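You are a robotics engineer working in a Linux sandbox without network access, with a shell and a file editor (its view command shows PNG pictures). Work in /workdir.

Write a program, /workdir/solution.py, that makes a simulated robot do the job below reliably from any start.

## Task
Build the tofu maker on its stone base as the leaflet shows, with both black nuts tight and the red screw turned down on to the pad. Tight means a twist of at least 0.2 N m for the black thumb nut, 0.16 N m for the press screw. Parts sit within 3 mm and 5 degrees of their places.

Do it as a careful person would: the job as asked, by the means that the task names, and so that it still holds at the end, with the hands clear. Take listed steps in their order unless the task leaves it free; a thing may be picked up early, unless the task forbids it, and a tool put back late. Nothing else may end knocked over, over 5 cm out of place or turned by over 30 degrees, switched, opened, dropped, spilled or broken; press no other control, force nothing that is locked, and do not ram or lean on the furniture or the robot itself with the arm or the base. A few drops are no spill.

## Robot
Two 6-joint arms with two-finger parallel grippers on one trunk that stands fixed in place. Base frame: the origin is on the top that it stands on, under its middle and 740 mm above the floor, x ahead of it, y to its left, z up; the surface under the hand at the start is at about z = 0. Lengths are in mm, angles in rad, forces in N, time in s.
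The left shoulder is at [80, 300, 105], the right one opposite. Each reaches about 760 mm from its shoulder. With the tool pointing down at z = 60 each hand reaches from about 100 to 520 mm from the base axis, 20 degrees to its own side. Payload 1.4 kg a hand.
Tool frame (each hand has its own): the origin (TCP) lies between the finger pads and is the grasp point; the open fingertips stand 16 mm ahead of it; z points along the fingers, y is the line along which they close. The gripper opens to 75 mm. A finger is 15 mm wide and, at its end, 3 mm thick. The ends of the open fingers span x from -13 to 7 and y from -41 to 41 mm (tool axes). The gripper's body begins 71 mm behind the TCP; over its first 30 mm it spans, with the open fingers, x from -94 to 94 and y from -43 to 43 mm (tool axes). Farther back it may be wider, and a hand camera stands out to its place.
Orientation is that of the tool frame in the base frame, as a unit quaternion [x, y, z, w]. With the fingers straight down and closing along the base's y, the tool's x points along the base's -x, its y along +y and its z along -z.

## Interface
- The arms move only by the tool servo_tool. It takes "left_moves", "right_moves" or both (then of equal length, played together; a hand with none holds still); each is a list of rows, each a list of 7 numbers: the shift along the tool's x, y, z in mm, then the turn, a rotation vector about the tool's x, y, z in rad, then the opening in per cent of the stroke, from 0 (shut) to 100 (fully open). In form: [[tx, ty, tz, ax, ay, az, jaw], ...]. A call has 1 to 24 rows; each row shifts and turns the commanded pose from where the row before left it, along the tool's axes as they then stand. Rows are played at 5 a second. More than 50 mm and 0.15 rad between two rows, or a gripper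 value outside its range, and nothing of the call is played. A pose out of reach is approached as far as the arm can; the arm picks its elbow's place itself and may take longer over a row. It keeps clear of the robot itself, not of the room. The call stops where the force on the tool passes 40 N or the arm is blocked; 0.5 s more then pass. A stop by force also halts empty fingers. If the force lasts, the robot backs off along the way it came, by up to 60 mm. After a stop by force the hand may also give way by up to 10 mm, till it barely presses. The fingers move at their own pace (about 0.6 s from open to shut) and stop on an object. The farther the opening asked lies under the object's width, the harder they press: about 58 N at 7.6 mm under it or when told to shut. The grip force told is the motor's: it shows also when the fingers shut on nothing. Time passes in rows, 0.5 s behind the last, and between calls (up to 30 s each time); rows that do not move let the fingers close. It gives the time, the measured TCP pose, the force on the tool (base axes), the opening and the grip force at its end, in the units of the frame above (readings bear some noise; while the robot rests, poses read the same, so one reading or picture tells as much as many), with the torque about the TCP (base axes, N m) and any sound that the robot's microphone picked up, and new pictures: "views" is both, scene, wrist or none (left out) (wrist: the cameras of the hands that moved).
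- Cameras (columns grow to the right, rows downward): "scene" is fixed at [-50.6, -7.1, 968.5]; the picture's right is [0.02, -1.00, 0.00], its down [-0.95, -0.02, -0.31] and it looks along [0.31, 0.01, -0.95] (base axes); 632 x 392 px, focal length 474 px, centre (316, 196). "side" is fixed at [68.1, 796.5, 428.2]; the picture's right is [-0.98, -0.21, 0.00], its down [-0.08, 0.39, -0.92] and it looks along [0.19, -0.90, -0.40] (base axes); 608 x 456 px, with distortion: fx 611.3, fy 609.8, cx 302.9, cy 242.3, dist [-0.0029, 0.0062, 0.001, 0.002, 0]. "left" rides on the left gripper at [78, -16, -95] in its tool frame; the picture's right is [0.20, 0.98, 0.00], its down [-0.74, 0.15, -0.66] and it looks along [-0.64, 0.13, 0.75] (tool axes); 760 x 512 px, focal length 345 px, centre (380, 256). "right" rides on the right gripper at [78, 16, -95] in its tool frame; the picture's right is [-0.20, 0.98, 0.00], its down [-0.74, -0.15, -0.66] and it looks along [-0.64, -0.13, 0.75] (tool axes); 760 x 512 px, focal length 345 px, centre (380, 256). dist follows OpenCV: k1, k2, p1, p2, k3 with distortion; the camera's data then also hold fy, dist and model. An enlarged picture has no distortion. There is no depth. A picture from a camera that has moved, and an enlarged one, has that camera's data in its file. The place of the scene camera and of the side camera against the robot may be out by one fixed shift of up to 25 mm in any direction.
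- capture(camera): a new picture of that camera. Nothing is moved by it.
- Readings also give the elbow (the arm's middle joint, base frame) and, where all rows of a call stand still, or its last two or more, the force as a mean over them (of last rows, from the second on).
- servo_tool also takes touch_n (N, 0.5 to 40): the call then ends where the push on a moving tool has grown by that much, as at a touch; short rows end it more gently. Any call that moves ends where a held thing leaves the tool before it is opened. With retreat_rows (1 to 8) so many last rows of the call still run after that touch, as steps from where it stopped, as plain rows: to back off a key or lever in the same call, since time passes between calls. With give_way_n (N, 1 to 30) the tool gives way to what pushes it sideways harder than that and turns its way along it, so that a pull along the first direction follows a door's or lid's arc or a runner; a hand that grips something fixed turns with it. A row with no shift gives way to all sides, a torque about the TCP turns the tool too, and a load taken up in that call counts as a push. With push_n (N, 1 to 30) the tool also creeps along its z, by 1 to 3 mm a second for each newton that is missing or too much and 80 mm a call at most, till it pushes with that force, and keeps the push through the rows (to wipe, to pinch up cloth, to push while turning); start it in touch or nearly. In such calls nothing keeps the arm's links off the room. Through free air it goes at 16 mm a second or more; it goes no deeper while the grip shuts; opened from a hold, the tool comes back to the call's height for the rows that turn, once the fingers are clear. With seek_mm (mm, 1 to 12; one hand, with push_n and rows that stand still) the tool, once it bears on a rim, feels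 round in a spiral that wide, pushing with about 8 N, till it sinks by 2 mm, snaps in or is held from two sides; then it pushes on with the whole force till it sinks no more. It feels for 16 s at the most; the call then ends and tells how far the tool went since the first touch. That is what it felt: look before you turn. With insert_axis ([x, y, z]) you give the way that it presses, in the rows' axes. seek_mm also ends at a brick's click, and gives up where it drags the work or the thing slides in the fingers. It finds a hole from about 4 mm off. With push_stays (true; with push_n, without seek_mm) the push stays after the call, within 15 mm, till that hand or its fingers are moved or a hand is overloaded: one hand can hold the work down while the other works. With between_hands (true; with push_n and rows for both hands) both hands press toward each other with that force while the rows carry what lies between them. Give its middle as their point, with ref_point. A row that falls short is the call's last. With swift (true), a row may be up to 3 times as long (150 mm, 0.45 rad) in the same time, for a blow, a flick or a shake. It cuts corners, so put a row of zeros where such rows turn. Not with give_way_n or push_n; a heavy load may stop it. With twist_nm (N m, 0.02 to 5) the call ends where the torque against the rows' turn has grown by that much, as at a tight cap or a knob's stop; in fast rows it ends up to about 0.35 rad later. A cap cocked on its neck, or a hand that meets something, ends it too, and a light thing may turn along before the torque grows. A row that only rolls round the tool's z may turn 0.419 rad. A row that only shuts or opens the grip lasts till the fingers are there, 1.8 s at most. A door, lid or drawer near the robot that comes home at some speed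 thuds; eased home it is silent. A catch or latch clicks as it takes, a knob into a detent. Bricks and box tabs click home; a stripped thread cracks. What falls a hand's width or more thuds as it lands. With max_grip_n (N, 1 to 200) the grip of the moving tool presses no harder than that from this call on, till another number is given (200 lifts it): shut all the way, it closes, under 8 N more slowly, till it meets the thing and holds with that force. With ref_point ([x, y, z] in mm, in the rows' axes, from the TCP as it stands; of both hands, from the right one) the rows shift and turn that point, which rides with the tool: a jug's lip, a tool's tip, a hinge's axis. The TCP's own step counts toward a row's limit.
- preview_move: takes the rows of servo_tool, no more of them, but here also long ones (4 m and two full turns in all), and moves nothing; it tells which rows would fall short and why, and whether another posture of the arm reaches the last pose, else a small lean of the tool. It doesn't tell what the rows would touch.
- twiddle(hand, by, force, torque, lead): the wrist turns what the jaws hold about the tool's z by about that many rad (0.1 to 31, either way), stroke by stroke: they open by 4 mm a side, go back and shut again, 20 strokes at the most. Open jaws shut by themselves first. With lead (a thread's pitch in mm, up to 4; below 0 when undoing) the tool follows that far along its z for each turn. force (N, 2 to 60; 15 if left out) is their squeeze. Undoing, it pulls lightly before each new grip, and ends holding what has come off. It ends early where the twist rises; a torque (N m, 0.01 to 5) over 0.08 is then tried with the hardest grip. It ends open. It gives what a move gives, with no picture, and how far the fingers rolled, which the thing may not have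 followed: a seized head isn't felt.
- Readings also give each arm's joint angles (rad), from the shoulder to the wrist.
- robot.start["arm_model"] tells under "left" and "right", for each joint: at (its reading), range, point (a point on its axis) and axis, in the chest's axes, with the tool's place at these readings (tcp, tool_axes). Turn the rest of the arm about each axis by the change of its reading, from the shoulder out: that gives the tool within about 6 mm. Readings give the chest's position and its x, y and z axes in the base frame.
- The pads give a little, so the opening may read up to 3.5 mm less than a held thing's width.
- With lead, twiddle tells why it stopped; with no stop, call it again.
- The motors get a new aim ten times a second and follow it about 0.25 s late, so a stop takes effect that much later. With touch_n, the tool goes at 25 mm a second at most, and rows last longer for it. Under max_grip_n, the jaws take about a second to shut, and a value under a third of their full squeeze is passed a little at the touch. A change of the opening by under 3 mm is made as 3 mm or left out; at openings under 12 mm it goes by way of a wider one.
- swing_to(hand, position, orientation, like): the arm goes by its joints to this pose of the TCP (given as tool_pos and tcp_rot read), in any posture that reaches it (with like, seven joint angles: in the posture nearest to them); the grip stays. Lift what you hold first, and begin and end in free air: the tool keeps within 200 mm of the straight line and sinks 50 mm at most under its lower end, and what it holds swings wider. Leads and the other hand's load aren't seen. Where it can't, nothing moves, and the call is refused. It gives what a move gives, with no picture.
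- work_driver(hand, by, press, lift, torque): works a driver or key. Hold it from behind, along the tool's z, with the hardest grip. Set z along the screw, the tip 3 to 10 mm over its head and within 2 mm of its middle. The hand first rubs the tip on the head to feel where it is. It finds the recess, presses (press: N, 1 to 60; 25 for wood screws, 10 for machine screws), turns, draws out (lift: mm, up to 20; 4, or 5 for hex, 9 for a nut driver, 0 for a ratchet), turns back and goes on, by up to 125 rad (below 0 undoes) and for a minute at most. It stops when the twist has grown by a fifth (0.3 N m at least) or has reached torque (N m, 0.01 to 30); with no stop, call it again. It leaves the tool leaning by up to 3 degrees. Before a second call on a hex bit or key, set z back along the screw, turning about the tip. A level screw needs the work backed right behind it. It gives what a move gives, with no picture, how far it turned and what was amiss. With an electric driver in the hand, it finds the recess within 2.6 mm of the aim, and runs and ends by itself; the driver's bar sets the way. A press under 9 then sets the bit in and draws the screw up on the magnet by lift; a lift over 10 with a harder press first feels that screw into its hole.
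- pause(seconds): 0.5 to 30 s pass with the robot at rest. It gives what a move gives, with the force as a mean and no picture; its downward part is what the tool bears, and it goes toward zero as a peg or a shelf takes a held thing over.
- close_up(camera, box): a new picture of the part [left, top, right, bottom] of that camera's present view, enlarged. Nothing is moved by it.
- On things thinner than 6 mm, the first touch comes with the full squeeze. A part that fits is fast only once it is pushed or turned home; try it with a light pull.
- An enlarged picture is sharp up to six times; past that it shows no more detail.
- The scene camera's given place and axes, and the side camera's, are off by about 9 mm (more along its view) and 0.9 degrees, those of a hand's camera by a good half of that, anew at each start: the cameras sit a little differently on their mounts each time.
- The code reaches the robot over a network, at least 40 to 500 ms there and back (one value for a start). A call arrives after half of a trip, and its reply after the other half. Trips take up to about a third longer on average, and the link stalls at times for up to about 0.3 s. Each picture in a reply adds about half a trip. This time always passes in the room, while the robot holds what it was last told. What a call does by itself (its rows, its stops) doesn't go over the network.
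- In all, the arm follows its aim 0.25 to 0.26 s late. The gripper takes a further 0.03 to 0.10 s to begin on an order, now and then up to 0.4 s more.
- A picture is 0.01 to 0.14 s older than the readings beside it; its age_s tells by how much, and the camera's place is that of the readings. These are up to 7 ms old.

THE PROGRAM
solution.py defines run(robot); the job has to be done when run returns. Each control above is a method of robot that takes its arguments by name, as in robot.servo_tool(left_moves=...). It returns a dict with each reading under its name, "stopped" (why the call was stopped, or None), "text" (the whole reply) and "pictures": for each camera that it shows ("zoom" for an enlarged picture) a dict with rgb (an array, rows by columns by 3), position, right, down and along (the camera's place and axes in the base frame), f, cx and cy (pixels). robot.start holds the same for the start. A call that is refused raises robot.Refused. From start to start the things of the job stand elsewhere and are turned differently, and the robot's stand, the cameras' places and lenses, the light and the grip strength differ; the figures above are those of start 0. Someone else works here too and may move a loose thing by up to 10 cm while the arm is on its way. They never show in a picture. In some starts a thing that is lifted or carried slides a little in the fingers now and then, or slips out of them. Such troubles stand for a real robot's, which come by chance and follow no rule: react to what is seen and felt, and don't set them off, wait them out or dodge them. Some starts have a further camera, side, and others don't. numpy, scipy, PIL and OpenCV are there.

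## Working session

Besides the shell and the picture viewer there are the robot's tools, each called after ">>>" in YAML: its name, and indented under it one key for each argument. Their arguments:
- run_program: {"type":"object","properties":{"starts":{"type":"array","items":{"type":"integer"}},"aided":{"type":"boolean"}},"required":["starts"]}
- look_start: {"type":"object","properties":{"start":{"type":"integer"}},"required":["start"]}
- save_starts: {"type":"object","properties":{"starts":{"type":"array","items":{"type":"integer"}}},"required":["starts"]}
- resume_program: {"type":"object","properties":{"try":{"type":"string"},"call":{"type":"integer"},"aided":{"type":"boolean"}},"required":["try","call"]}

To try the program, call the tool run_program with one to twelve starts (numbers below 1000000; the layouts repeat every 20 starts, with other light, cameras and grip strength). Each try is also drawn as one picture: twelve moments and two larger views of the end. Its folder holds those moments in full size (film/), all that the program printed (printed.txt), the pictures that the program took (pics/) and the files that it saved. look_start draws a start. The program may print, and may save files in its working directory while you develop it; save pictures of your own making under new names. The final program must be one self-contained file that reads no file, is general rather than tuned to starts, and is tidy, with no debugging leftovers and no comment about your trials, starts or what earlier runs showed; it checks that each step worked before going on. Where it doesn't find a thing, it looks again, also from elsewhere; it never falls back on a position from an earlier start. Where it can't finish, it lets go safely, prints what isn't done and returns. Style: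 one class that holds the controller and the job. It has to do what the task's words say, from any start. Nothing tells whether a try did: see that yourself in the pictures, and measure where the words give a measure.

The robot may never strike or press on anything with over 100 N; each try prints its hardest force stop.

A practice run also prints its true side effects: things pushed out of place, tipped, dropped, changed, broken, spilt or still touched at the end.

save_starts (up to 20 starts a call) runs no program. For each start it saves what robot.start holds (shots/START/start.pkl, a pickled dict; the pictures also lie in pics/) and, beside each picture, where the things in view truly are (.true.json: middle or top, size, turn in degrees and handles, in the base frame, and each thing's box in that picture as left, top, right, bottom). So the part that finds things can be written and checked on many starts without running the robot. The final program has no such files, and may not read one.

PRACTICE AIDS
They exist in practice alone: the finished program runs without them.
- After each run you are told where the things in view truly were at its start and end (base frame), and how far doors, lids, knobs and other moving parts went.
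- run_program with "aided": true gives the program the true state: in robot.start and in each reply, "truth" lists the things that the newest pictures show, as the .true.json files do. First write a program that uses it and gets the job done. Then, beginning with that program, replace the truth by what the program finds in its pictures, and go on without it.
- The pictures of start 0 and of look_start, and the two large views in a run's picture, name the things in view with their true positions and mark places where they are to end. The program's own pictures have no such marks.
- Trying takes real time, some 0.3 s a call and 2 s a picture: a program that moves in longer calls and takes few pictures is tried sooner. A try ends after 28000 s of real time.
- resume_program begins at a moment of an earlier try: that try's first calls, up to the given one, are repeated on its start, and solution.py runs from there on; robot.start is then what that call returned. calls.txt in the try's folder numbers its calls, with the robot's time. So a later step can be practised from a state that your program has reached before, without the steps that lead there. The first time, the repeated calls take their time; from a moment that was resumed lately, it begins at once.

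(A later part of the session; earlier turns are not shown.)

```bash
cd /workdir && cat src/d_fit* src/e_arm*
```

```text
# ---------------------------------------------------------------- fitting shapes to pictures

def new_frame(local, parent=None, shape=None, margin=0.0):
    """A rigid frame; its shape hides what lies within the margin (mm) round it."""
    return SimpleNamespace(local=local, parent=parent, shape=shape, margin=margin)


def chain(frame):
    return [] if frame is None else chain(frame.parent) + [frame]


def world(frame):
    return frame.local if frame.parent is None else world(frame.parent) @ frame.local


def camera_pose(picture):
    axes = np.c_[picture["right"], picture["down"], picture["along"]]
    return pose(picture["position"], Rotation.from_matrix(axes).as_matrix())


def new_view(picture, frame, hands=()):
    rgb = np.ascontiguousarray(picture["rgb"])
    f, cx, cy = picture["f"], picture["cx"] - 0.5, picture["cy"] - 0.5
    if "dist" in picture:
        lens = np.array([[f, 0, cx], [0, picture.get("fy", f), cy], [0, 0, 1]])
        rgb = cv2.undistort(rgb, lens, np.array(picture["dist"], float), None,
                            np.array([[f, 0, cx], [0, f, cy], [0, 0, 1]]))
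    smooth = cv2.GaussianBlur(rgb.astype(np.float32), (0, 0), 0.6)
    slopes = [cv2.Scharr(smooth, cv2.CV_32F, *way, scale=1 / 32) for way in ((1, 0), (0, 1))]
    return SimpleNamespace(rgb=rgb, smooth=smooth, slopes=slopes, f=f, centre=np.array([cx, cy]),
                           size=np.array(rgb.shape[1::-1]), frame=frame, hands=list(hands))


def frozen(view):
    """The view, with its camera and the hands kept where they are now."""
    frame, *hands = (new_frame(world(part), None, part.shape, part.margin) for part in [view.frame] + view.hands)
    return SimpleNamespace(**dict(vars(view), frame=frame, hands=hands))


def project(view, points):
    """The pixels of points that are given in the camera's frame."""
    return view.centre + view.f * points[..., :2] / np.maximum(points[..., 2:], 1.0)


def pixels_of(view, points):
    return project(view, apply(inverse(world(view.frame)), points))


def sample(image, pixels):
    flat = pixels.reshape(len(pixels), -1, 2).astype(np.float32)
    values = cv2.remap(image, flat, None, cv2.INTER_LINEAR, borderMode=cv2.BORDER_REPLICATE)
    return values.reshape(pixels.shape[:-1] + image.shape[2:])


def hidden(points, eye, blockers, own=None):
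    """Which of the points (world frame) lie behind a solid as seen from the eye."""
    out = np.zeros(len(points), bool)
    for body in blockers:
        back = inverse(world(body))
        start = apply(back, points)
        ray = apply(back, eye) - start
        squared = dot(ray, ray)
        grown = -0.3 if body is own else body.margin - 0.3
        for planes, (centre, size) in zip(body.shape.solids, body.shape.balls):
            nearest = start + ray * np.clip(dot(centre - start, ray) / squared, 0, 1)[:, None] - centre
            near = np.flatnonzero(~out & (dot(nearest, nearest) < (size + 2 * abs(grown)) ** 2))
            if len(near):
                height = start[near] @ planes[:, :3].T + planes[:, 3] - grown
                rate = ray[near] @ planes[:, :3].T
                crossing = -height / np.where(np.abs(rate) < 1e-9, 1e-9, rate)
                enters = np.where(rate <= -1e-9, crossing, 0).max(1)
                leaves = np.where(rate > -1e-9, crossing, 1).min(1)
                out[near] = np.maximum(enters, 0) < np.minimum(leaves, 1)
    return out


def outline(view, body, blockers):
    """The edge pieces of a body that a view should show, and how they lie in it."""
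    s = body.shape
    T, camera = world(body), world(view.frame)
    toward = unit(apply(inverse(T), camera[:3, 3]) - s.point)
    front_a, front_b = dot(s.face_a, toward), dot(s.face_b, toward)
    middle = unit(s.face_a + s.face_b)
    across = unit(cross(s.tangent, toward))
    tube = s.kind == TUBE
    crease = ~tube & (front_a > 0) & (front_b > 0)
    limb = tube | (s.kind == CONVEX) & ((front_a > 0) != (front_b > 0))
    across *= np.where(tube, middle[:, 0], np.where(dot(across, middle) < 0, -1, 1))[:, None]
    inset = np.where(tube, 0, s.radius / (1 + dot(s.face_a, s.face_b)))[:, None] * (s.face_a + s.face_b)
    local = s.point - inset + s.radius[:, None] * np.where(crease[:, None], middle, across)
    to_camera = inverse(camera) @ T
    points = apply(to_camera, local)
    pixel = project(view, points)
    run = project(view, points + s.tangent @ to_camera[:3, :3].T * 0.1) - pixel
    length = np.linalg.norm(run, axis=1) * 10 * s.length
    keep = np.flatnonzero((crease | limb) & (points[:, 2] > 15) & (length > 0.5)
                          & (pixel > 3).all(1) & (pixel < view.size - 4).all(1))
    surface = np.where(tube[:, None], local, s.point)
    keep = keep[~hidden(apply(T, surface[keep]), camera[:3, 3], blockers + view.hands, body)]
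    along = unit(run[keep])
    normal = along[:, ::-1] * [1, -1]
    outward = project(view, points[keep] + across[keep] @ to_camera[:3, :3].T * 0.1) - pixel[keep]
    normal *= np.where(dot(normal, outward) < 0, -1, 1)[:, None]
    blur_mm = np.where(crease, 0.15 + 0.5 * s.radius, 0.12)[keep]
    return SimpleNamespace(view=view, body=body, index=keep, local=local[keep], pixel=pixel[keep], along=along,
                           normal=normal, length=length[keep], limb=limb[keep],
                           sigma=np.hypot(0.3, blur_mm * view.f / points[keep, 2]),
                           weight=(s.weight * np.where(crease, 0.5, 1) * np.minimum(length / 5, 1))[keep])


def find_edges(seen, reach):
    """Adds to each piece the strongest image edges within reach along its normal."""
    steps = np.arange(-reach - 1, reach + 2, dtype=float)
    sideways = np.array([-0.36, -0.12, 0.12, 0.36]) * np.minimum(seen.length, 14)[:, None]
    spots = (seen.pixel[:, None, None] + steps[:, None, None] * seen.normal[:, None, None]
             + sideways[:, None, :, None] * seen.along[:, None, None])
    gx, gy = (sample(slope, spots).mean(2) for slope in seen.view.slopes)
    level = sample(seen.view.smooth, spots[:, :, 1]).mean(2)
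    nx, ny = seen.normal[:, 0, None, None], seen.normal[:, 1, None, None]
    rise, drift = gx * nx + gy * ny, gx * ny - gy * nx
    slope = np.sqrt(dot(rise, rise))
    strength = np.sqrt(np.maximum(slope ** 2 - 3 * dot(drift, drift), 0)) / (level + 40)
    before, here, after = slope[:, :-2], slope[:, 1:-1], slope[:, 2:]
    strength = np.where((here > before) & (here >= after), strength[:, 1:-1], 0)
    offset = steps[1:-1] + np.clip(0.5 * (before - after) / np.minimum(before + after - 2 * here, -1e-6), -0.5, 0.5)
    best = np.argsort(-strength, axis=1)[:, :6]
    strength = np.take_along_axis(strength, best, 1)
    seen.offset = np.take_along_axis(offset, best, 1)
    seen.strength = strength ** 2 / (strength ** 2 + 0.07 ** 2) * (strength > 0.02)


def sensitivity(seen, frames, way=None):
    """How far each piece moves along its normal, or another way (px), for small motions of the frames."""
    way = seen.normal if way is None else np.broadcast_to(way, seen.normal.shape)
    camera = world(seen.view.frame)
    points = apply(world(seen.body), seen.local)
    local = apply(inverse(camera), points)
    pull = np.c_[way, -dot(way, local[:, :2]) / local[:, 2]] * (seen.view.f / local[:, 2:])
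    pull = pull @ camera[:3, :3].T
    rows = np.zeros((len(points), 6 * len(frames)))
    body_chain, camera_chain = ({id(f) for f in chain(end)} for end in (seen.body, seen.view.frame))
    for i, frame in enumerate(frames):
        sign = (id(frame) in body_chain) - (id(frame) in camera_chain)
        if sign:
            T = world(frame)
            rows[:, 6 * i:6 * i + 3] = sign * pull @ T[:3, :3]
            rows[:, 6 * i + 3:6 * i + 6] = sign * cross(points - T[:3, 3], pull) @ T[:3, :3]
    return rows


def look_for(views, bodies, blockers, reach):
    found = [outline(view, body, blockers) for view in views for body in bodies]
    found = [seen for seen in found if len(seen.index)]
    for seen in found:
        find_edges(seen, reach)
    return found


def support(found):
    """How much of the expected edge length lies on image edges: (share, amount)."""
    hits = total = 0.0
    for seen in found:
        close = np.exp(-0.5 * (seen.offset / (seen.sigma[:, None] + 0.5)) ** 2)
        hits += seen.weight @ (np.sqrt(seen.strength) * close).max(1)
        total += seen.weight.sum()
    return hits / max(total, 1e-6), hits


def fit(views, bodies, blockers, frames, prior, widest=10.0, homes=None):
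    """Moves the frames so that the bodies' edges meet the pictures' edges; gives their new covariance."""
    homes = homes or [frame.local for frame in frames]
    hessian = prior_weight = np.linalg.inv(prior)
    play = None
    while play is None or play > 0.3:
        found = [seen for seen in (outline(view, body, blockers) for view in views for body in bodies) if len(seen.index)]
        if not found:
            break
        rows = np.vstack([sensitivity(seen, frames) for seen in found])
        leeway = 1 + 2 * np.sqrt(dot(rows @ prior, rows))
        play = min(widest, np.percentile(leeway, 95)) if play is None else play * (0.7 if play > 3 else 0.5)
        for seen in found:
            find_edges(seen, int(2.5 * play) + 3)
        offset, strength, sigma, weight = (np.concatenate([getattr(seen, key) for seen in found])
                                           for key in ("offset", "strength", "sigma", "weight"))
        home = np.concatenate([between(frame.local, start) for frame, start in zip(frames, homes)])
        step, leeway = np.zeros(rows.shape[1]), np.minimum(leeway, play)
        for shrink in (1.0, 1.0, 0.85, 0.85, 0.7, 0.6):
            width = np.hypot(sigma + 0.2, leeway * shrink)[:, None]
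            odds = strength * np.exp(-0.5 * ((offset - (rows @ step)[:, None]) / width) ** 2)
            total = odds.sum(1) + 1e-9
            trust = 0.15 * weight * total / (total + 0.1) / (sigma ** 2 + (0.25 * leeway) ** 2)
            hessian = rows.T @ (rows * trust[:, None]) + prior_weight
            step = np.linalg.solve(hessian, rows.T @ (trust * dot(odds, offset) / total) + prior_weight @ home)
        for i, frame in enumerate(frames):
            frame.local = nudged(frame.local, step[6 * i:6 * i + 6])
    return np.linalg.inv(hessian)


def edge_distances(view):
    """For each of eight directions, how far each pixel lies from an image edge whose normal has that direction."""
    if not hasattr(view, "distances"):
        gx, gy = view.slopes
        channel = np.argmax(gx ** 2 + gy ** 2, axis=2)[..., None]
        gain = 1000 / (view.smooth.mean(2) + 40)
        gx, gy = (np.take_along_axis(slope, channel, 2)[..., 0] * gain for slope in (gx, gy))
        edges = cv2.Canny(gx.astype(np.int16), gy.astype(np.int16), 18, 40, L2gradient=True) > 0
        angle = np.arctan2(gy, gx)
        masks = [edges & (np.abs(wrap(angle - k * np.pi / 8, np.pi)) < 0.3) for k in range(8)]
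        view.distances = np.array([cv2.distanceTransform((~mask).astype(np.uint8), cv2.DIST_L2, 3) for mask in masks])
    return view.distances


def likely_steps(view, bodies, blockers, frames, prior, draws, count=4):
    """A few motions of the frames, drawn from the prior and bred on, that bring the bodies' edges near image edges."""
    found = [seen for seen in (outline(view, body, blockers) for body in bodies) if len(seen.index)]
    if not found:
        return []
    root = np.linalg.cholesky(prior)
    weight = np.concatenate([seen.weight / np.sqrt(seen.weight.sum()) for seen in found])
    chosen = draws.choice(len(weight), 300, p=weight / weight.sum())
    pixel, normal = (np.vstack([getattr(seen, key) for seen in found])[chosen] for key in ("pixel", "normal"))
    rates = [np.vstack([sensitivity(seen, frames, way) for seen in found])[chosen] @ root for way in np.eye(2)]
    direction = np.round(np.arctan2(normal[:, 1], normal[:, 0]) / (np.pi / 8)).astype(int) % 8
    flock = draws.normal(size=(4000, len(prior)))
    for width, jitter in ((8, 0.35), (5, 0.2), (3.5, 0.1), (2.5, 0.05), (2, 0)):
        nearness = np.exp(-edge_distances(view) / width)
        nearness -= np.array([cv2.blur(layer, (61, 61)) for layer in nearness])
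        u, v = (np.clip(pixel[:, k] + flock @ rates[k].T + 0.5, 0, view.size[k] - 1).astype(int) for k in (0, 1))
        flock = flock[np.argsort(0.0005 * dot(flock, flock) - nearness[direction, v, u].mean(1))[:60]]
        if jitter:
            flock = np.repeat(flock, 40, axis=0) + jitter * draws.normal(size=(2400, len(prior)))
    picks = []
    for draw in flock:
        if len(picks) < count and all(np.hypot(*(rate @ (draw - other) for rate in rates)).mean() > 4 for other in picks):
            picks.append(draw)
    return [root @ draw for draw in picks]


# ---------------------------------------------------------------- arm kinematics

JOINTS = [0, 1, 3, 4, 5, 6]
STROKE = 75.0
STIFFNESS = np.array([80, 80, 80, 40, 10, 10]) * 1000.0  # N mm a rad

# The terms of an arm's error: for each joint an offset, a backlash, a sag and a passing play, then how the tool and
# the arm's foot are set off. The readings are taken to be right about the TCP's place at the start.
OFFSET, BACKLASH, SAG, PLAY, TOOL, FOOT = (slice(6 * i, 6 * i + 6) for i in range(6))
ERROR_SIGMA = np.array([[0.6, 0.5, 0.6, 3.2, 2.0, 2.8], [0.08, 0.03, 0.03, 0.04, 0.08, 0.05],
                        [0.01, 0.3, 0.5, 0.6, 0.6, 0.1], [0.07, 0.06, 0.07, 0.1, 0.1, 0.1],
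                        [40, 30, 40, 0.3, 0.3, 0.3], [50, 50, 50, 0.25, 0.25, 0.1]]).ravel() * DEG
ERROR_DRIFT = np.repeat([0.03, 0, 0.1, 0, 0.1, 0.3], 6) * ERROR_SIGMA

# The terms of how far a joint rests from its aim: its friction band, its droop, and a shift of the commanded pose.
BAND = slice(0, 6)
LAG_START = np.r_[np.array([0.27, 0.6, 0.52, 0.4, 0.42, 0.45]) * DEG, np.zeros(9)]
LAG_SIGMA = np.repeat([0.12 * DEG, 0.25 * DEG, 2.0], [6, 6, 3])
LAG_DRIFT = np.repeat([0.01 * DEG, 0.06 * DEG, 0.4], [6, 6, 3])


def new_linkage(start, hand):
    model = start["arm_model"][hand]
    chest = pose(start["chest position"], Rotation.from_matrix(np.array(start["chest axes"]).T).as_matrix())
    tool = pose(model["tcp"], Rotation.from_matrix(np.array(model["tool_axes"]).T).as_matrix())
    return SimpleNamespace(at=np.array(model["at"])[JOINTS], range=np.array(model["range"])[JOINTS],
                           point=apply(chest, np.array(model["point"])[JOINTS]), tool=chest @ tool,
                           axis=unit(np.array(model["axis"])[JOINTS] @ chest[:3, :3].T))


def forward(linkage, angles):
    """The tool's pose, and a point and the direction of each joint's axis."""
    T, points, axes = np.eye(4), [], []
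    for point, axis, change in zip(linkage.point, linkage.axis, angles - linkage.at):
        points.append(T[:3, :3] @ point + T[:3, 3])
        axes.append(T[:3, :3] @ axis)
        R = turn(axis * change)
        T = T @ pose(point - R @ point, R)
    return T @ linkage.tool, np.array(points), np.array(axes)


def gap(A, B):
    """The shift and the turn, along the base's axes, that lead from A to B."""
    return np.r_[B[:3, 3] - A[:3, 3], turn_vector(B[:3, :3] @ A[:3, :3].T)]


def jacobian(T, points, axes):
    return np.vstack([cross(axes, T[:3, 3] - points).T, axes.T])


def solve_joints(linkage, goal, angles):
    """The joint angles nearest to the given ones that reach the goal, or None."""
    scale = np.array([1, 1, 1, 200, 200, 200])
    for _ in range(25):
        T, points, axes = forward(linkage, angles)
        miss = gap(T, goal) * scale
        if np.abs(miss).max() < 0.01:
            return angles
        J = jacobian(T, points, axes) * scale[:, None]
        step = np.linalg.solve(J.T @ J + 10 * np.eye(6), J.T @ miss)
        angles = angles + step * min(1, 0.5 / np.abs(step).max())
    return None


def hand_pose(place, heading, lean=0.0):
    """Fingers down, the hand camera looking toward the heading, the fingers leaning that way (both in rad)."""
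    return pose(place, turn(Z * heading) @ turn(-Y * lean) @ np.diag([-1.0, 1, -1]))


def read_pose(reply, hand):
    return pose(reply[hand + "_tool_pos"], Rotation.from_quat(reply[hand + "_tcp_rot"]).as_matrix())


def read_joints(reply, hand):
    return np.array(reply[hand + "_joint angles"])[JOINTS]


def new_arm(start, hand):
    """Angles are as read, and way is each joint's last direction."""
    tool = new_frame(read_pose(start, hand))
    error = np.zeros(len(ERROR_SIGMA))
    error[BACKLASH] = np.array([-0.1, 0, 0, -0.02, -0.07, -0.02]) * DEG
    return SimpleNamespace(
        hand=hand, linkage=new_linkage(start, hand), tool=tool, command=tool.local, error=error, foot=np.eye(4),
        camera=new_frame(inverse(tool.local) @ camera_pose(start["pictures"][hand]), tool),
        fingers=[new_frame(np.eye(4), tool, FINGERS[side], 1.5) for side in (1, -1)],
        palm=new_frame(np.eye(4), tool, PALM, 2.0), lens=new_frame(np.eye(4), tool, LENSES[hand]),
        angles=read_joints(start, hand), way=np.zeros(6), lag=LAG_START, lag_cov=np.diag(LAG_SIGMA ** 2),
        jaw=STROKE, opening=STROKE, force=np.zeros(3), torque=np.zeros(3), held=None)


def error_terms(arm, angles, way):
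    """The matrix that turns an arm's error terms into joint angle errors."""
    T, points, axes = forward(arm.linkage, angles)
    load = dot(cross(apply(T, (-44, 0, -90)) - points, -Z), axes) / 300
    return np.hstack([np.eye(6), np.diag(way), np.diag(load), np.eye(6), np.zeros((6, 12))])


def foot_error(arm):
    """The motion, in the base frame, by which the whole arm is set off."""
    R = turn(arm.error[FOOT][3:])
    home, bent = (forward(arm.linkage, arm.linkage.at + way * arm.error[OFFSET])[0][:3, 3] for way in (0, 1))
    return pose(home + arm.error[FOOT][:3] - R @ bent, R)


def set_error(arm, error):
    arm.error = error
    arm.foot = foot_error(arm)
    arm.tool.local = true_pose(arm, arm.angles, arm.way)


def true_pose(arm, angles, way=np.zeros(6)):
    """Where the tool truly is at these readings."""
    bent = forward(arm.linkage, angles + error_terms(arm, angles, way) @ arm.error)[0]
    return nudged(arm.foot @ bent, arm.error[TOOL])


def error_effect(arm):
    """How the tool's true pose, along its own axes, changes with the arm's error terms."""
    terms = error_terms(arm, arm.angles, arm.way)
    now, home = forward(arm.linkage, arm.angles + terms @ arm.error), forward(arm.linkage, arm.linkage.at + arm.error[OFFSET])
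    effect = jacobian(*now) @ terms
    effect[:3, OFFSET] -= jacobian(*home)[:3]
    effect[:, FOOT] = np.eye(6)
    effect[:3, FOOT][:, 3:] = cross(np.eye(3), now[0][:3, 3] - home[0][:3, 3]).T
    effect = np.kron(np.eye(2), arm.tool.local[:3, :3].T) @ effect
    effect[:, TOOL] = np.eye(6)
    return effect


def angles_for(arm, goal, near=None, margin=1.5 * DEG):
    """The readings at which the tool is truly at the goal, or None if that is out of the joints' range."""
    if near is None:
        offset = goal[:3, 3] - arm.linkage.point[0]
        bearing = np.arctan2(offset[1], offset[0])
        twist = wrap(np.arctan2(-goal[1, 0], -goal[0, 0]) - bearing)
        senses = np.sign(arm.linkage.axis[[0, 5], 2])
        near = np.array([bearing * senses[0], 0.4, 1.5, 1.0, np.pi / 2, twist * senses[1]])
    angles = solve_joints(arm.linkage, inverse(arm.foot) @ goal @ inverse(nudged(np.eye(4), arm.error[TOOL])), near)
    if angles is None:
        return None
    angles = angles - error_terms(arm, angles - arm.error[OFFSET], np.zeros(6)) @ arm.error
    return angles if joint_room(arm, angles) > margin else None


def joint_room(arm, angles):
    return min((angles - arm.linkage.range[:, 0]).min(), (arm.linkage.range[:, 1] - angles).min())


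def path_through(arm, poses, near):
    """The readings for each of a row of poses, or None if one is out of reach."""
    path = [near]
    for goal in poses:
        path.append(angles_for(arm, goal, path[-1]))
        if path[-1] is None:
            return None


def straight(start, goal, step=15.0, angle=0.1):
    """Poses along the straight way to the goal, at most a step and an angle apart."""
    way = gap(start, goal)
    count = int(max(np.linalg.norm(way[:3]) / step, np.linalg.norm(way[3:]) / angle)) + 1
    return [pose(start[:3, 3] + way[:3] * s, turn(way[3:] * s) @ start[:3, :3]) for s in np.arange(1, count + 1) / count]


def nearest_on(poses, place):
    """The pose along a row of poses that is nearest to a given one."""
    fine = poses[:1] + [step for a, b in zip(poses, poses[1:]) for step in straight(a, b, 0.5, 0.004)]
    return min(fine, key=lambda step: np.linalg.norm(gap(step, place) * (1, 1, 1, 200, 200, 200)))


def paced(arm, path, pace):
    """The path at one entry a row: pace mm a row at the most, easing in and out."""
    poses = [forward(arm.linkage, angles)[0] for angles in path]
    steps = np.array([gap(a, b) for a, b in zip(poses, poses[1:])])
    rows = np.maximum(np.linalg.norm(steps[:, :3], axis=1) / pace, np.linalg.norm(steps[:, 3:], axis=1) / 0.12)
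    run = np.r_[0, np.cumsum(rows + 1e-6)]
    rates = np.ones(int(np.ceil(run[-1])) + (2 if run[-1] > 1.5 else 0))
    if len(rates) > 3:
        rates[0], rates[-2:] = 0.45, (0.6, 0.25)
    marks = np.cumsum(rates) / rates.sum() * run[-1]
    return np.column_stack([np.interp(marks, run, column) for column in np.asarray(path).T])


def strain(arm, point, force, torque=(0, 0, 0)):
    """How far the joints' aims must lie beyond the joints for the hand to press with a force (N) and a torque (N mm)."""
    _, points, axes = forward(arm.linkage, arm.angles)
    return dot(cross(point - points, force) + torque, axes) / STIFFNESS


def lag_terms(arm, angles, way):
    """The matrix that turns an arm's lag terms into how far the aims lie beyond the joints."""
    shifts = np.linalg.lstsq(jacobian(*forward(arm.linkage, angles)), np.eye(6, 3), rcond=1e-5)[0]
    return np.hstack([np.diag(way), np.eye(6), np.clip(shifts, -DEG, DEG)])


def slack_aim(arm, angles):
    """The aims that leave the joints at these readings with no strain."""
    return angles + lag_terms(arm, angles, np.zeros(6)) @ arm.lag


def learn_lag(arm, before, aim, last_step):
    """Learns from where the joints came to rest in free air, and from those that stuck under more than their band."""
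    moved = (np.abs(arm.angles - before) > 0.4 * DEG) & (np.abs(last_step) > 0.05 * DEG)
    pull = aim - slack_aim(arm, arm.angles)
    told = moved | (np.abs(pull) > 1.6 * arm.lag[BAND])
    terms = lag_terms(arm, arm.angles, np.where(moved, np.sign(last_step), 1.6 * np.sign(pull)))[told]
    surprise = (aim - arm.angles)[told] - terms @ arm.lag
    cov = arm.lag_cov + np.diag(LAG_DRIFT ** 2) * min(0.1 + np.abs(arm.angles - before).max(), 1)
    gain = cov @ terms.T @ np.linalg.inv(terms @ cov @ terms.T + np.diag((DEG ** 2 + surprise ** 2) / 16))
    arm.lag, arm.lag_cov = arm.lag + gain @ surprise, cov - gain @ terms @ cov


def aims_for(arm, path):
    """The joint aims that make the joints follow the path in spite of friction and backlash."""
    band = arm.lag[BAND]
    lag = np.clip(solve_joints(arm.linkage, arm.command, arm.angles) - slack_aim(arm, arm.angles), -2 * band, 2 * band)
    before, way, aims = arm.angles + arm.error[BACKLASH] * arm.way, arm.way.copy(), []
    for angles in path:
        step = angles - before
        moving = np.abs(step) > 0.02 * DEG
        way = np.where(moving, np.sign(step), way)
        firm = np.clip(0.7 + np.abs(angles - arm.angles) / (2 * DEG), 0, 1) * band
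        lag = np.where(moving, way * np.where(firm < band, np.maximum(lag * way, firm), firm), lag)
        before = np.where(moving, angles, before)
        aims.append(slack_aim(arm, angles) - arm.error[BACKLASH] * way + lag)
    return aims
```

```bash
cd /workdir && cat src/f_find* src/h_find*
```

```text
# ---------------------------------------------------------------- finding things in a picture
# A picture is redrawn from straight above at the height of a part's top, where that top has one known outline.

CELL_MM = 1.5


def rays_to(view, pixels, height):
    """Where the rays through pixels meet a level."""
    camera = world(view.frame)
    rays = np.c_[(pixels - view.centre) / view.f, np.ones(len(pixels))] @ camera[:3, :3].T
    return camera[:3, 3] + rays * ((height - camera[2, 3]) / rays[:, 2:])


def from_above(view, height, low, high):
    """The picture on a grid at one level, rows along x, and the cells that it shows sharply enough."""
    x, y = np.meshgrid(*(np.arange(low[k], high[k], CELL_MM) for k in (0, 1)), indexing="ij")
    camera = world(view.frame)
    points = apply(inverse(camera), np.dstack([x, y, np.full_like(x, height)]))
    pixel = project(view, points)
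    grain = points[..., 2] / view.f * np.linalg.norm(points, axis=2) / max(camera[2, 3] - height, 1)
    shown = (points[..., 2] > 30) & (pixel > 1).all(2) & (pixel < view.size - 2).all(2) & (grain < 4)
    image = sample(view.smooth, pixel)
    fine = np.clip(2 * (1 - grain / CELL_MM) - 0.6, 0, 1)[..., None]
    if fine[shown].any():
        image += fine * (sample(cv2.GaussianBlur(view.smooth, (0, 0), 1.2), pixel) - image)
    return image.astype(np.float32), shown


def tints(image):
    """Colours as logarithms: red against green, blue against green, and green."""
    red, green, blue = np.moveaxis(np.log(image + 8.0), -1, 0)
    return np.stack([red - green, blue - green, green], -1)


def table_tint(view):
    """The commonest colour among the plain spots of the table's level."""
    image, shown = from_above(view, 0, (40, -340), (480, 440))
    tint = tints(image)
    plain = tint[shown & (np.abs(tint - cv2.blur(tint, (15, 15))).max(2) < 0.04) & (tint[..., 2] > 4)][::7]
    if len(plain) < 100:
        return None
    guesses = plain[::len(plain) // 50]
    near = np.abs(plain[None, :, :2] - guesses[:, None, :2]).max(2) < 0.04
    return np.median(plain[near[near.sum(1).argmax()]], axis=0)


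def looks(level, length, width, period, *colours):
    """A part's top: its height and size, the turn that it looks the same after, and its colours. Each colour is a
    range of tints, as they differ from the table's."""
    return SimpleNamespace(level=level, size=np.array([length, width]), period=period * DEG, colours=np.array(colours))


LIGHT_WOOD = ((0.08, 0.24), (-0.27, -0.10), (-0.3, 0.4))
GLARE = ((-0.05, 0.10), (-0.45, 0.20), (0.2, 0.7))
BARE = looks(0, 0, 0, 0, ((-0.03, 0.03), (-0.03, 0.03), (-0.7, 0.3)))
TOPS = {"base": looks(32, 250, 130, 180, ((0.02, 0.08), (0.06, 0.12), (-0.5, 0.0))),
        "beam": looks(20, 246, 30, 180, ((0.24, 0.44), (-0.22, -0.02), (-0.9, -0.2))),
        "board": looks(32, 148, 22, 180, LIGHT_WOOD),
        "plate": looks(12, 108, 60, 180, ((-0.04, 0.09), (0.01, 0.2), (0.1, 0.7))),
        "long wall": looks(60, 170, 12, 180, LIGHT_WOOD),
        "short wall": looks(60, 120, 12, 180, ((0.24, 0.34), (-0.33, -0.18), (-0.5, 0.2))),
        "screw": looks(70, 36, 36, 60, ((0.45, 1.3), (-0.15, 0.12), (-1.3, 0.1))),
        "pad": looks(16, 22, 22, 0, ((0.1, 0.34), (-0.7, -0.4), (-0.8, 0.4)), GLARE),
        "nut": looks(16, 22, 22, 0, ((0.0, 0.12), (0.0, 0.12), (-1.3, -0.25)))}


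def likeness(tint, top):
    """How much each tint is like a top's colours, from 0 to 1."""
    low, high = top.colours[..., 0], top.colours[..., 1]
    excess = np.maximum(np.maximum(low - tint[..., None, :], tint[..., None, :] - high), 0) / (0.035, 0.035, 0.1)
    return np.exp(-0.5 * dot(excess, excess)).max(-1)


def edge_layers(image):
    """For each of eight directions, how clear an edge with that normal lies near each cell."""
    gx, gy = (cv2.Scharr(image, cv2.CV_32F, *way, scale=1 / 32) for way in ((0, 1), (1, 0)))
    channel = np.argmax(gx ** 2 + gy ** 2, axis=2)[..., None]
    gx, gy = (np.take_along_axis(slope, channel, 2)[..., 0] / (image.mean(2) + 40) for slope in (gx, gy))
    strength, angle = 1 - 1 / (1 + (gx ** 2 + gy ** 2) / 0.04 ** 2), np.arctan2(gy, gx)
    layers = [strength * np.maximum(np.cos(2 * angle - k * np.pi / 4), 0) ** 4 for k in range(8)]
    layers = [cv2.blur(cv2.dilate(layer.astype(np.float32), np.ones((3, 3))), (2, 2)) for layer in layers]
    return np.array([layer - 0.6 * cv2.blur(layer, (21, 21)) for layer in layers])


def top_marks(kind):
    """Points on a top's outline with their normals' angles and weights, points inside it, and points round it."""
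    shape, top = SHAPES[kind], TOPS[kind]
    on_top = (np.abs(shape.point[:, 2] - top.level) < 0.1) & (np.abs(shape.tangent[:, 2]) < 0.1) & (shape.length > 2)
    points, angles = shape.point[on_top, :2], np.arctan2(shape.tangent[on_top, 0], -shape.tangent[on_top, 1])
    bins = np.round(angles / (np.pi / 4)).astype(int) % 4
    weights = np.bincount(bins)[bins] ** -0.7
    chosen = np.searchsorted(np.cumsum(weights), (np.arange(48) + 0.5) / 48 * weights.sum())
    inside = np.array([(x, y) for x in np.linspace(-0.42, 0.42, 8) for y in (-0.2, 0.2)]) * top.size
    ring = np.c_[np.cos(np.arange(16) * np.pi / 8), np.sin(np.arange(16) * np.pi / 8)]
    return points[chosen], angles[chosen], inside, ring / np.abs(ring).max(1, keepdims=True) * (top.size / 2 + 12)


def top_guesses(view, table, kind, foot, low, high):
    """The places within a region where a picture looks like a part that stands at the height foot, best first."""
    top = TOPS[kind]
    rim = int(np.hypot(*(top.size / 2 + 14)) / CELL_MM) + 2
    origin = np.asarray(low) - rim * CELL_MM
    image, shown = from_above(view, foot + top.level, origin, np.asarray(high) + rim * CELL_MM)
    tint = tints(image) - table
    alike, bare = (likeness(tint, look).astype(np.float32) * shown for look in (top, BARE))
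    window = int(max(top.size[1], 24) * 0.8 / CELL_MM)
    fill = cv2.blur(alike, (window, window))[rim:-rim:2, rim:-rim:2]
    cells = np.argwhere(fill > 0.2)
    cells = cells[np.argsort(-fill[fill > 0.2])[:int(3e5 / top.size[0] ** 0.8)]] * 2 + rim
    if not len(cells):
        return []
    stride = np.array([shown.shape[1], 1])
    layers, flat = edge_layers(image) * shown, (cells @ stride)[:, None]
    points, angles, inside, around = top_marks(kind)
    yaws = np.arange(0, top.period + 1e-6, 7 / top.size[0] + 0.03 * (top.size[0] < 50))
    scores = []
    for yaw in yaws:
        at_edge, at_inside, at_around = (np.round(marks @ turn(Z * yaw)[:2, :2].T / CELL_MM).astype(int) @ stride
                                         for marks in (points, inside, around))
        at_edge += np.round((angles + yaw) / (np.pi / 8)).astype(int) % 8 * shown.size
        scores.append(layers.take(flat + at_edge).mean(1) + 0.5 * alike.take(flat + at_inside).mean(1)
                      + 0.3 * (bare - 0.5 * alike).take(flat + at_around).mean(1))
    best, score = yaws[np.argmax(scores, axis=0)], np.max(scores, axis=0)
    guesses = []
    while len(guesses) < 40 and score.max() > 0.5:
        k = score.argmax()
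        guesses.append(flat_pose(*(origin + cells[k] * CELL_MM), foot, best[k]))
        score[np.abs(cells - cells[k]).max(1) * CELL_MM < 8] = 0
    return guesses


def top_colour(view, table, place, kind):
    """How much a part's top has its own colour in a picture, and how much of what lies round it is bare table."""
    shares = []
    for marks, look in zip(top_marks(kind)[2:], (TOPS[kind], BARE)):
        points = apply(place, np.c_[marks, np.full(len(marks), TOPS[kind].level + 1)])
        pixels = pixels_of(view, points)
        shown = (pixels > 0).all(1) & (pixels < view.size - 1).all(1) & ~hidden(points, world(view.frame)[:3, 3], view.hands)
        alike = likeness(tints(sample(view.smooth, pixels[:, None])[:, 0]) - table, look)
        shares.append(alike @ shown / max(shown.sum(), len(marks) / 2))
    return shares

    # ------------------------------------------------------------ finding and checking

    def missing(self):
        kinds = list(KIT)
        for thing in self.things:
            kinds.remove(thing.kind)
        return kinds

    def forget(self, thing):
        self.things = [other for other in self.things if other is not thing]

    def scene_view(self):
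        """The scene camera's whole view, put together from four enlarged pictures."""
        high, wide = (size // 2 for size in self.robot.start["pictures"]["scene"]["rgb"].shape[:2])
        tiles = [[self.robot.close_up(camera="scene", box=[x, y, x + wide, y + high])["pictures"]["zoom"]
                  for x in (0, wide)] for y in (0, high)]
        whole = np.vstack([np.hstack([tile["rgb"] for tile in row]) for row in tiles])
        return self.view_of(dict(tiles[0][0], rgb=whole), self.scene)

    def overlaps(self, kind, place):
        """Tells whether a part at a place would stand in or on a known thing."""
        sunk = shifted(place, -Z * 3)
        return any(distance_between(other.shape, other.local, SHAPES[kind], sunk, 0) < -1.5
                   for other in self.things if other.parent is None)

    def best_guess(self, view, table, kind, guesses):
        """The guess that fits a view best as a part of a kind, if any is good enough."""
        body, best = new_frame(None, None, SHAPES[kind], 0.5), (0, None)
        for guess in itertools.islice((guess for guess in guesses if not self.overlaps(kind, guess)), 7):
            trial = self.trial_fit([view], body, guess, spread(3, 3, 2, 0.5, 0.5, 3), 6)
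            colour, bare = top_colour(view, table, trial.place, kind)
            merit = trial.share + 0.3 * colour + 0.2 * bare
            log("   guess", kind, trial.place[:3, 3], "%.2f %.0f %.2f %.2f" % (trial.share, trial.amount, colour, bare))
            if trial.share > 0.48 and trial.amount > 5 and colour > 0.45 and merit > max(best[0], 0.8):
                best = (merit, best[1]) if self.overlaps(kind, trial.place) else (merit, trial.place)
        return best[1]

    def discover(self, view):
        """Looks in a view for the parts that are missing, and takes those found into the belief."""
        table, count = table_tint(view), len(self.things)
        for kind in dict.fromkeys(self.missing()) if table is not None else []:
            foot, unsure, tilt = (7, 4, 1.2) if kind in HOLDERS else (0, 0.1, 0.05)
            guesses = top_guesses(view, table, kind, foot, *WORKSPACE)
            while kind in self.missing():
                place = self.best_guess(view, table, kind, guesses)
                if place is None:
                    break
                self.add_thing(kind, levelled(place, foot), spread(30, 30, unsure, tilt, tilt, 6))
        if len(self.things) > count:
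            self.observe([view], 3)
            self.things = self.things[:count] + [thing for thing in self.things[count:] if thing.share >= SEEN]

    def viewpoint(self, arm, place, aside):
        """A clear pose from which a hand's camera sees a place from aslant and so many degrees aside, or None."""
        out = place[:3, 3] - arm.linkage.point[0]
        ahead = np.arctan2(out[1], out[0])
        headings = sorted(ahead + np.arange(-75, 76, 15) * DEG, key=lambda way: abs(way - ahead - aside * DEG)
                          + 1.5 * abs(wrap(way - yaw_of(place) - 45 * DEG, 90 * DEG)))
        for some in (headings[:3], headings[3:]):
            for distance, heading, lean, up in itertools.product(range(200, 401, 20), some, (12, 22, 32), (0.25, 0.1, 0.4)):
                tool = hand_pose((0, 0, 0), heading, lean * DEG)
                goal = shifted(tool, place[:3, 3] - apply(tool @ arm.camera.local, unit((0, -up, 1)) * distance))
                angles = angles_for(arm, goal, None, 5 * DEG) if goal[2, 3] > self.floor() + 25 else None
                if angles is not None and self.clearance(arm, angles, STROKE, None, None, 18, self.floor()) >= 18:
                    return goal
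        return None

    def view_from_aslant(self, place, aside=0):
        """Looks at a place with the hand on its side of the table, or else with the other; gives the view."""
        for arm in self.arms[::1 if place[1, 3] > -100 else -1]:
            goal = self.viewpoint(arm, place, aside)
            if goal is not None:
                self.travel(arm, goal, 45)
                return arm.view
        raise Trouble("no hand can get a view of a place")

    def search(self):
        """Looks from more and more places till all parts are found."""
        for arm in self.arms:
            self.park(arm)
        self.discover(self.scene_view())
        for spot in self.draws.permutation(LOOKOUTS):
            if not self.missing():
                break
            view = self.view_from_aslant(flat_pose(*spot, 20, self.draws.uniform(0, np.pi / 2)))
            self.discover(self.scene_view())
            self.discover(view)
        if self.missing():
            raise Trouble("not found: " + ", ".join(self.missing()))

    def refit(self, views, thing, fall):
        """The best fit of a thing in views, anywhere near its last place or up to so far under it."""
        top = thing.local
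        starts = [shifted(top, -Z * depth) for depth in np.linspace(0, fall, int(abs(fall) / 5) + 1)]
        trials = [self.trial_fit(views, thing, start, spread(2, 2, 2, 1.5, 1.5, 2), 6) for start in starts]
        if max(trial.share for trial in trials) < 0.68:
            for start in starts[::-2]:
                thing.local = start
                for step in likely_steps(views[-1], [thing], self.things, [thing], spread(8, 8, 3, 4, 3, 6), self.draws, 3):
                    trials.append(self.trial_fit(views, thing, nudged(start, step), spread(3, 3, 3, 3, 3, 3), 5))
        thing.local = top
        best = max(trials, key=lambda trial: np.sqrt(trial.amount) * (trial.share - 0.35))
        log("INSPECT", thing.kind, "%.2f %.0f" % (best.share, best.amount), d6(gap(top, best.place)), [round(float(t.share), 2) for t in trials])
        return best

    def settled(self, views, thing, free):
        """A fit as good as the free one with the thing level at a height that it may rest at, or None."""
        for start in (levelled(free.place, height) for height in thing.levels):
            miss = gap(start, free.place)
            if abs(miss[2]) < 4.5 and np.linalg.norm(miss[3:]) < 6 * DEG:
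                trial = self.trial_fit(views, thing, start, LEVEL, 6)
                log("  level", "%.2f" % trial.share, d6(miss))
                if trial.share > free.share - 0.04:
                    return trial
        return None

    def inspect(self, thing):
        """Looks at a thing that was let go, fell or was not seen, and fits it afresh; gives the view that shows it.
        Forgets the thing if it is not there."""
        fall, views = min(thing.fall, thing.local[2, 3]), []
        for aside in (0, -60, 60):
            view = self.view_from_aslant(thing.local @ pose(thing.shape.ball[0] * (0, 0, 0.7) - Z * fall / 2), aside)
            views.append(frozen(view))
            free = self.refit(views, thing, fall)
            level = self.settled(views, thing, free)
            best = level or free
            if best.share > (FOUND - 0.04 if len(views) > 1 else FOUND + 0.06 if level else 1):
                thing.placed = thing.placed and self.sits(best.place, thing.kind, thing.local, 4)
                self.relocate(thing, best.place, LEVEL if level else spread(2, 2, 1, 1, 1, 2))
                thing.fall, thing.misses, thing.checked = None, 0, True
                self.observe([view], 3)
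                return view
        if thing.placed and support(look_for(views, [thing], self.things, 3))[0] > 0.3:
            thing.fall, thing.misses = None, 0
        else:
            self.forget(thing)
        return None

    def confirm(self, thing, share):
        """Makes sure that the newest picture shows a thing where it is believed to be."""
        if thing.share < share:
            thing.fall = 0
            raise Trouble("the %s is not seen where it was" % thing.kind)

    def mark_surroundings(self):
        """Notes what raised parts stand in, and fences off the table beyond the kit, where other things stand."""
        for thing in self.things:
            place = levelled(thing.local, 0)
            known = any(np.linalg.norm(holder.local[:3, 3] - place[:3, 3]) < 15 for holder in self.holders)
            if thing.kind in HOLDERS and 3 < thing.local[2, 3] < 16 and not known:
                self.holders.append(new_frame(place, None, HOLDERS[thing.kind]))
        far, side, _ = self.extent = np.vstack([apply(thing.local, thing.shape.skin) for thing in self.things] + [self.extent]).max(0)
        front = [(far + x, y, z) for x, z in ((22, 0), (300, 0), (170, 265), (300, 265)) for y in (-400, 700)]
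        self.fences = [new_frame(np.eye(4), None, hull_shape(front, box_corners((120, side + 40, 0), (far, side + 200, 75))))]

    def take_stock(self):
        """Frees the hands, and makes sure of every part whose place is in doubt."""
        for arm in self.arms:
            if arm.held:
                self.put_back(arm)
        for thing in list(self.things):
            if thing.misses >= 3 and thing.fall is None:
                thing.fall = 0
            if thing.fall is not None:
                self.inspect(thing)
        if self.missing():
            self.search()
        self.mark_surroundings()

    def survey(self):
        """Finds the kit, and learns from it how far off each arm's readings are."""
        self.search()
        self.view_from_aslant(self.on_base(0, 0, 50))
        walls = self.named("long wall") + self.named("short wall")
        self.view_from_aslant(pose(np.mean([wall.local[:3, 3] for wall in walls], axis=0) + Z * 30, walls[0].local[:3, :3]))
```

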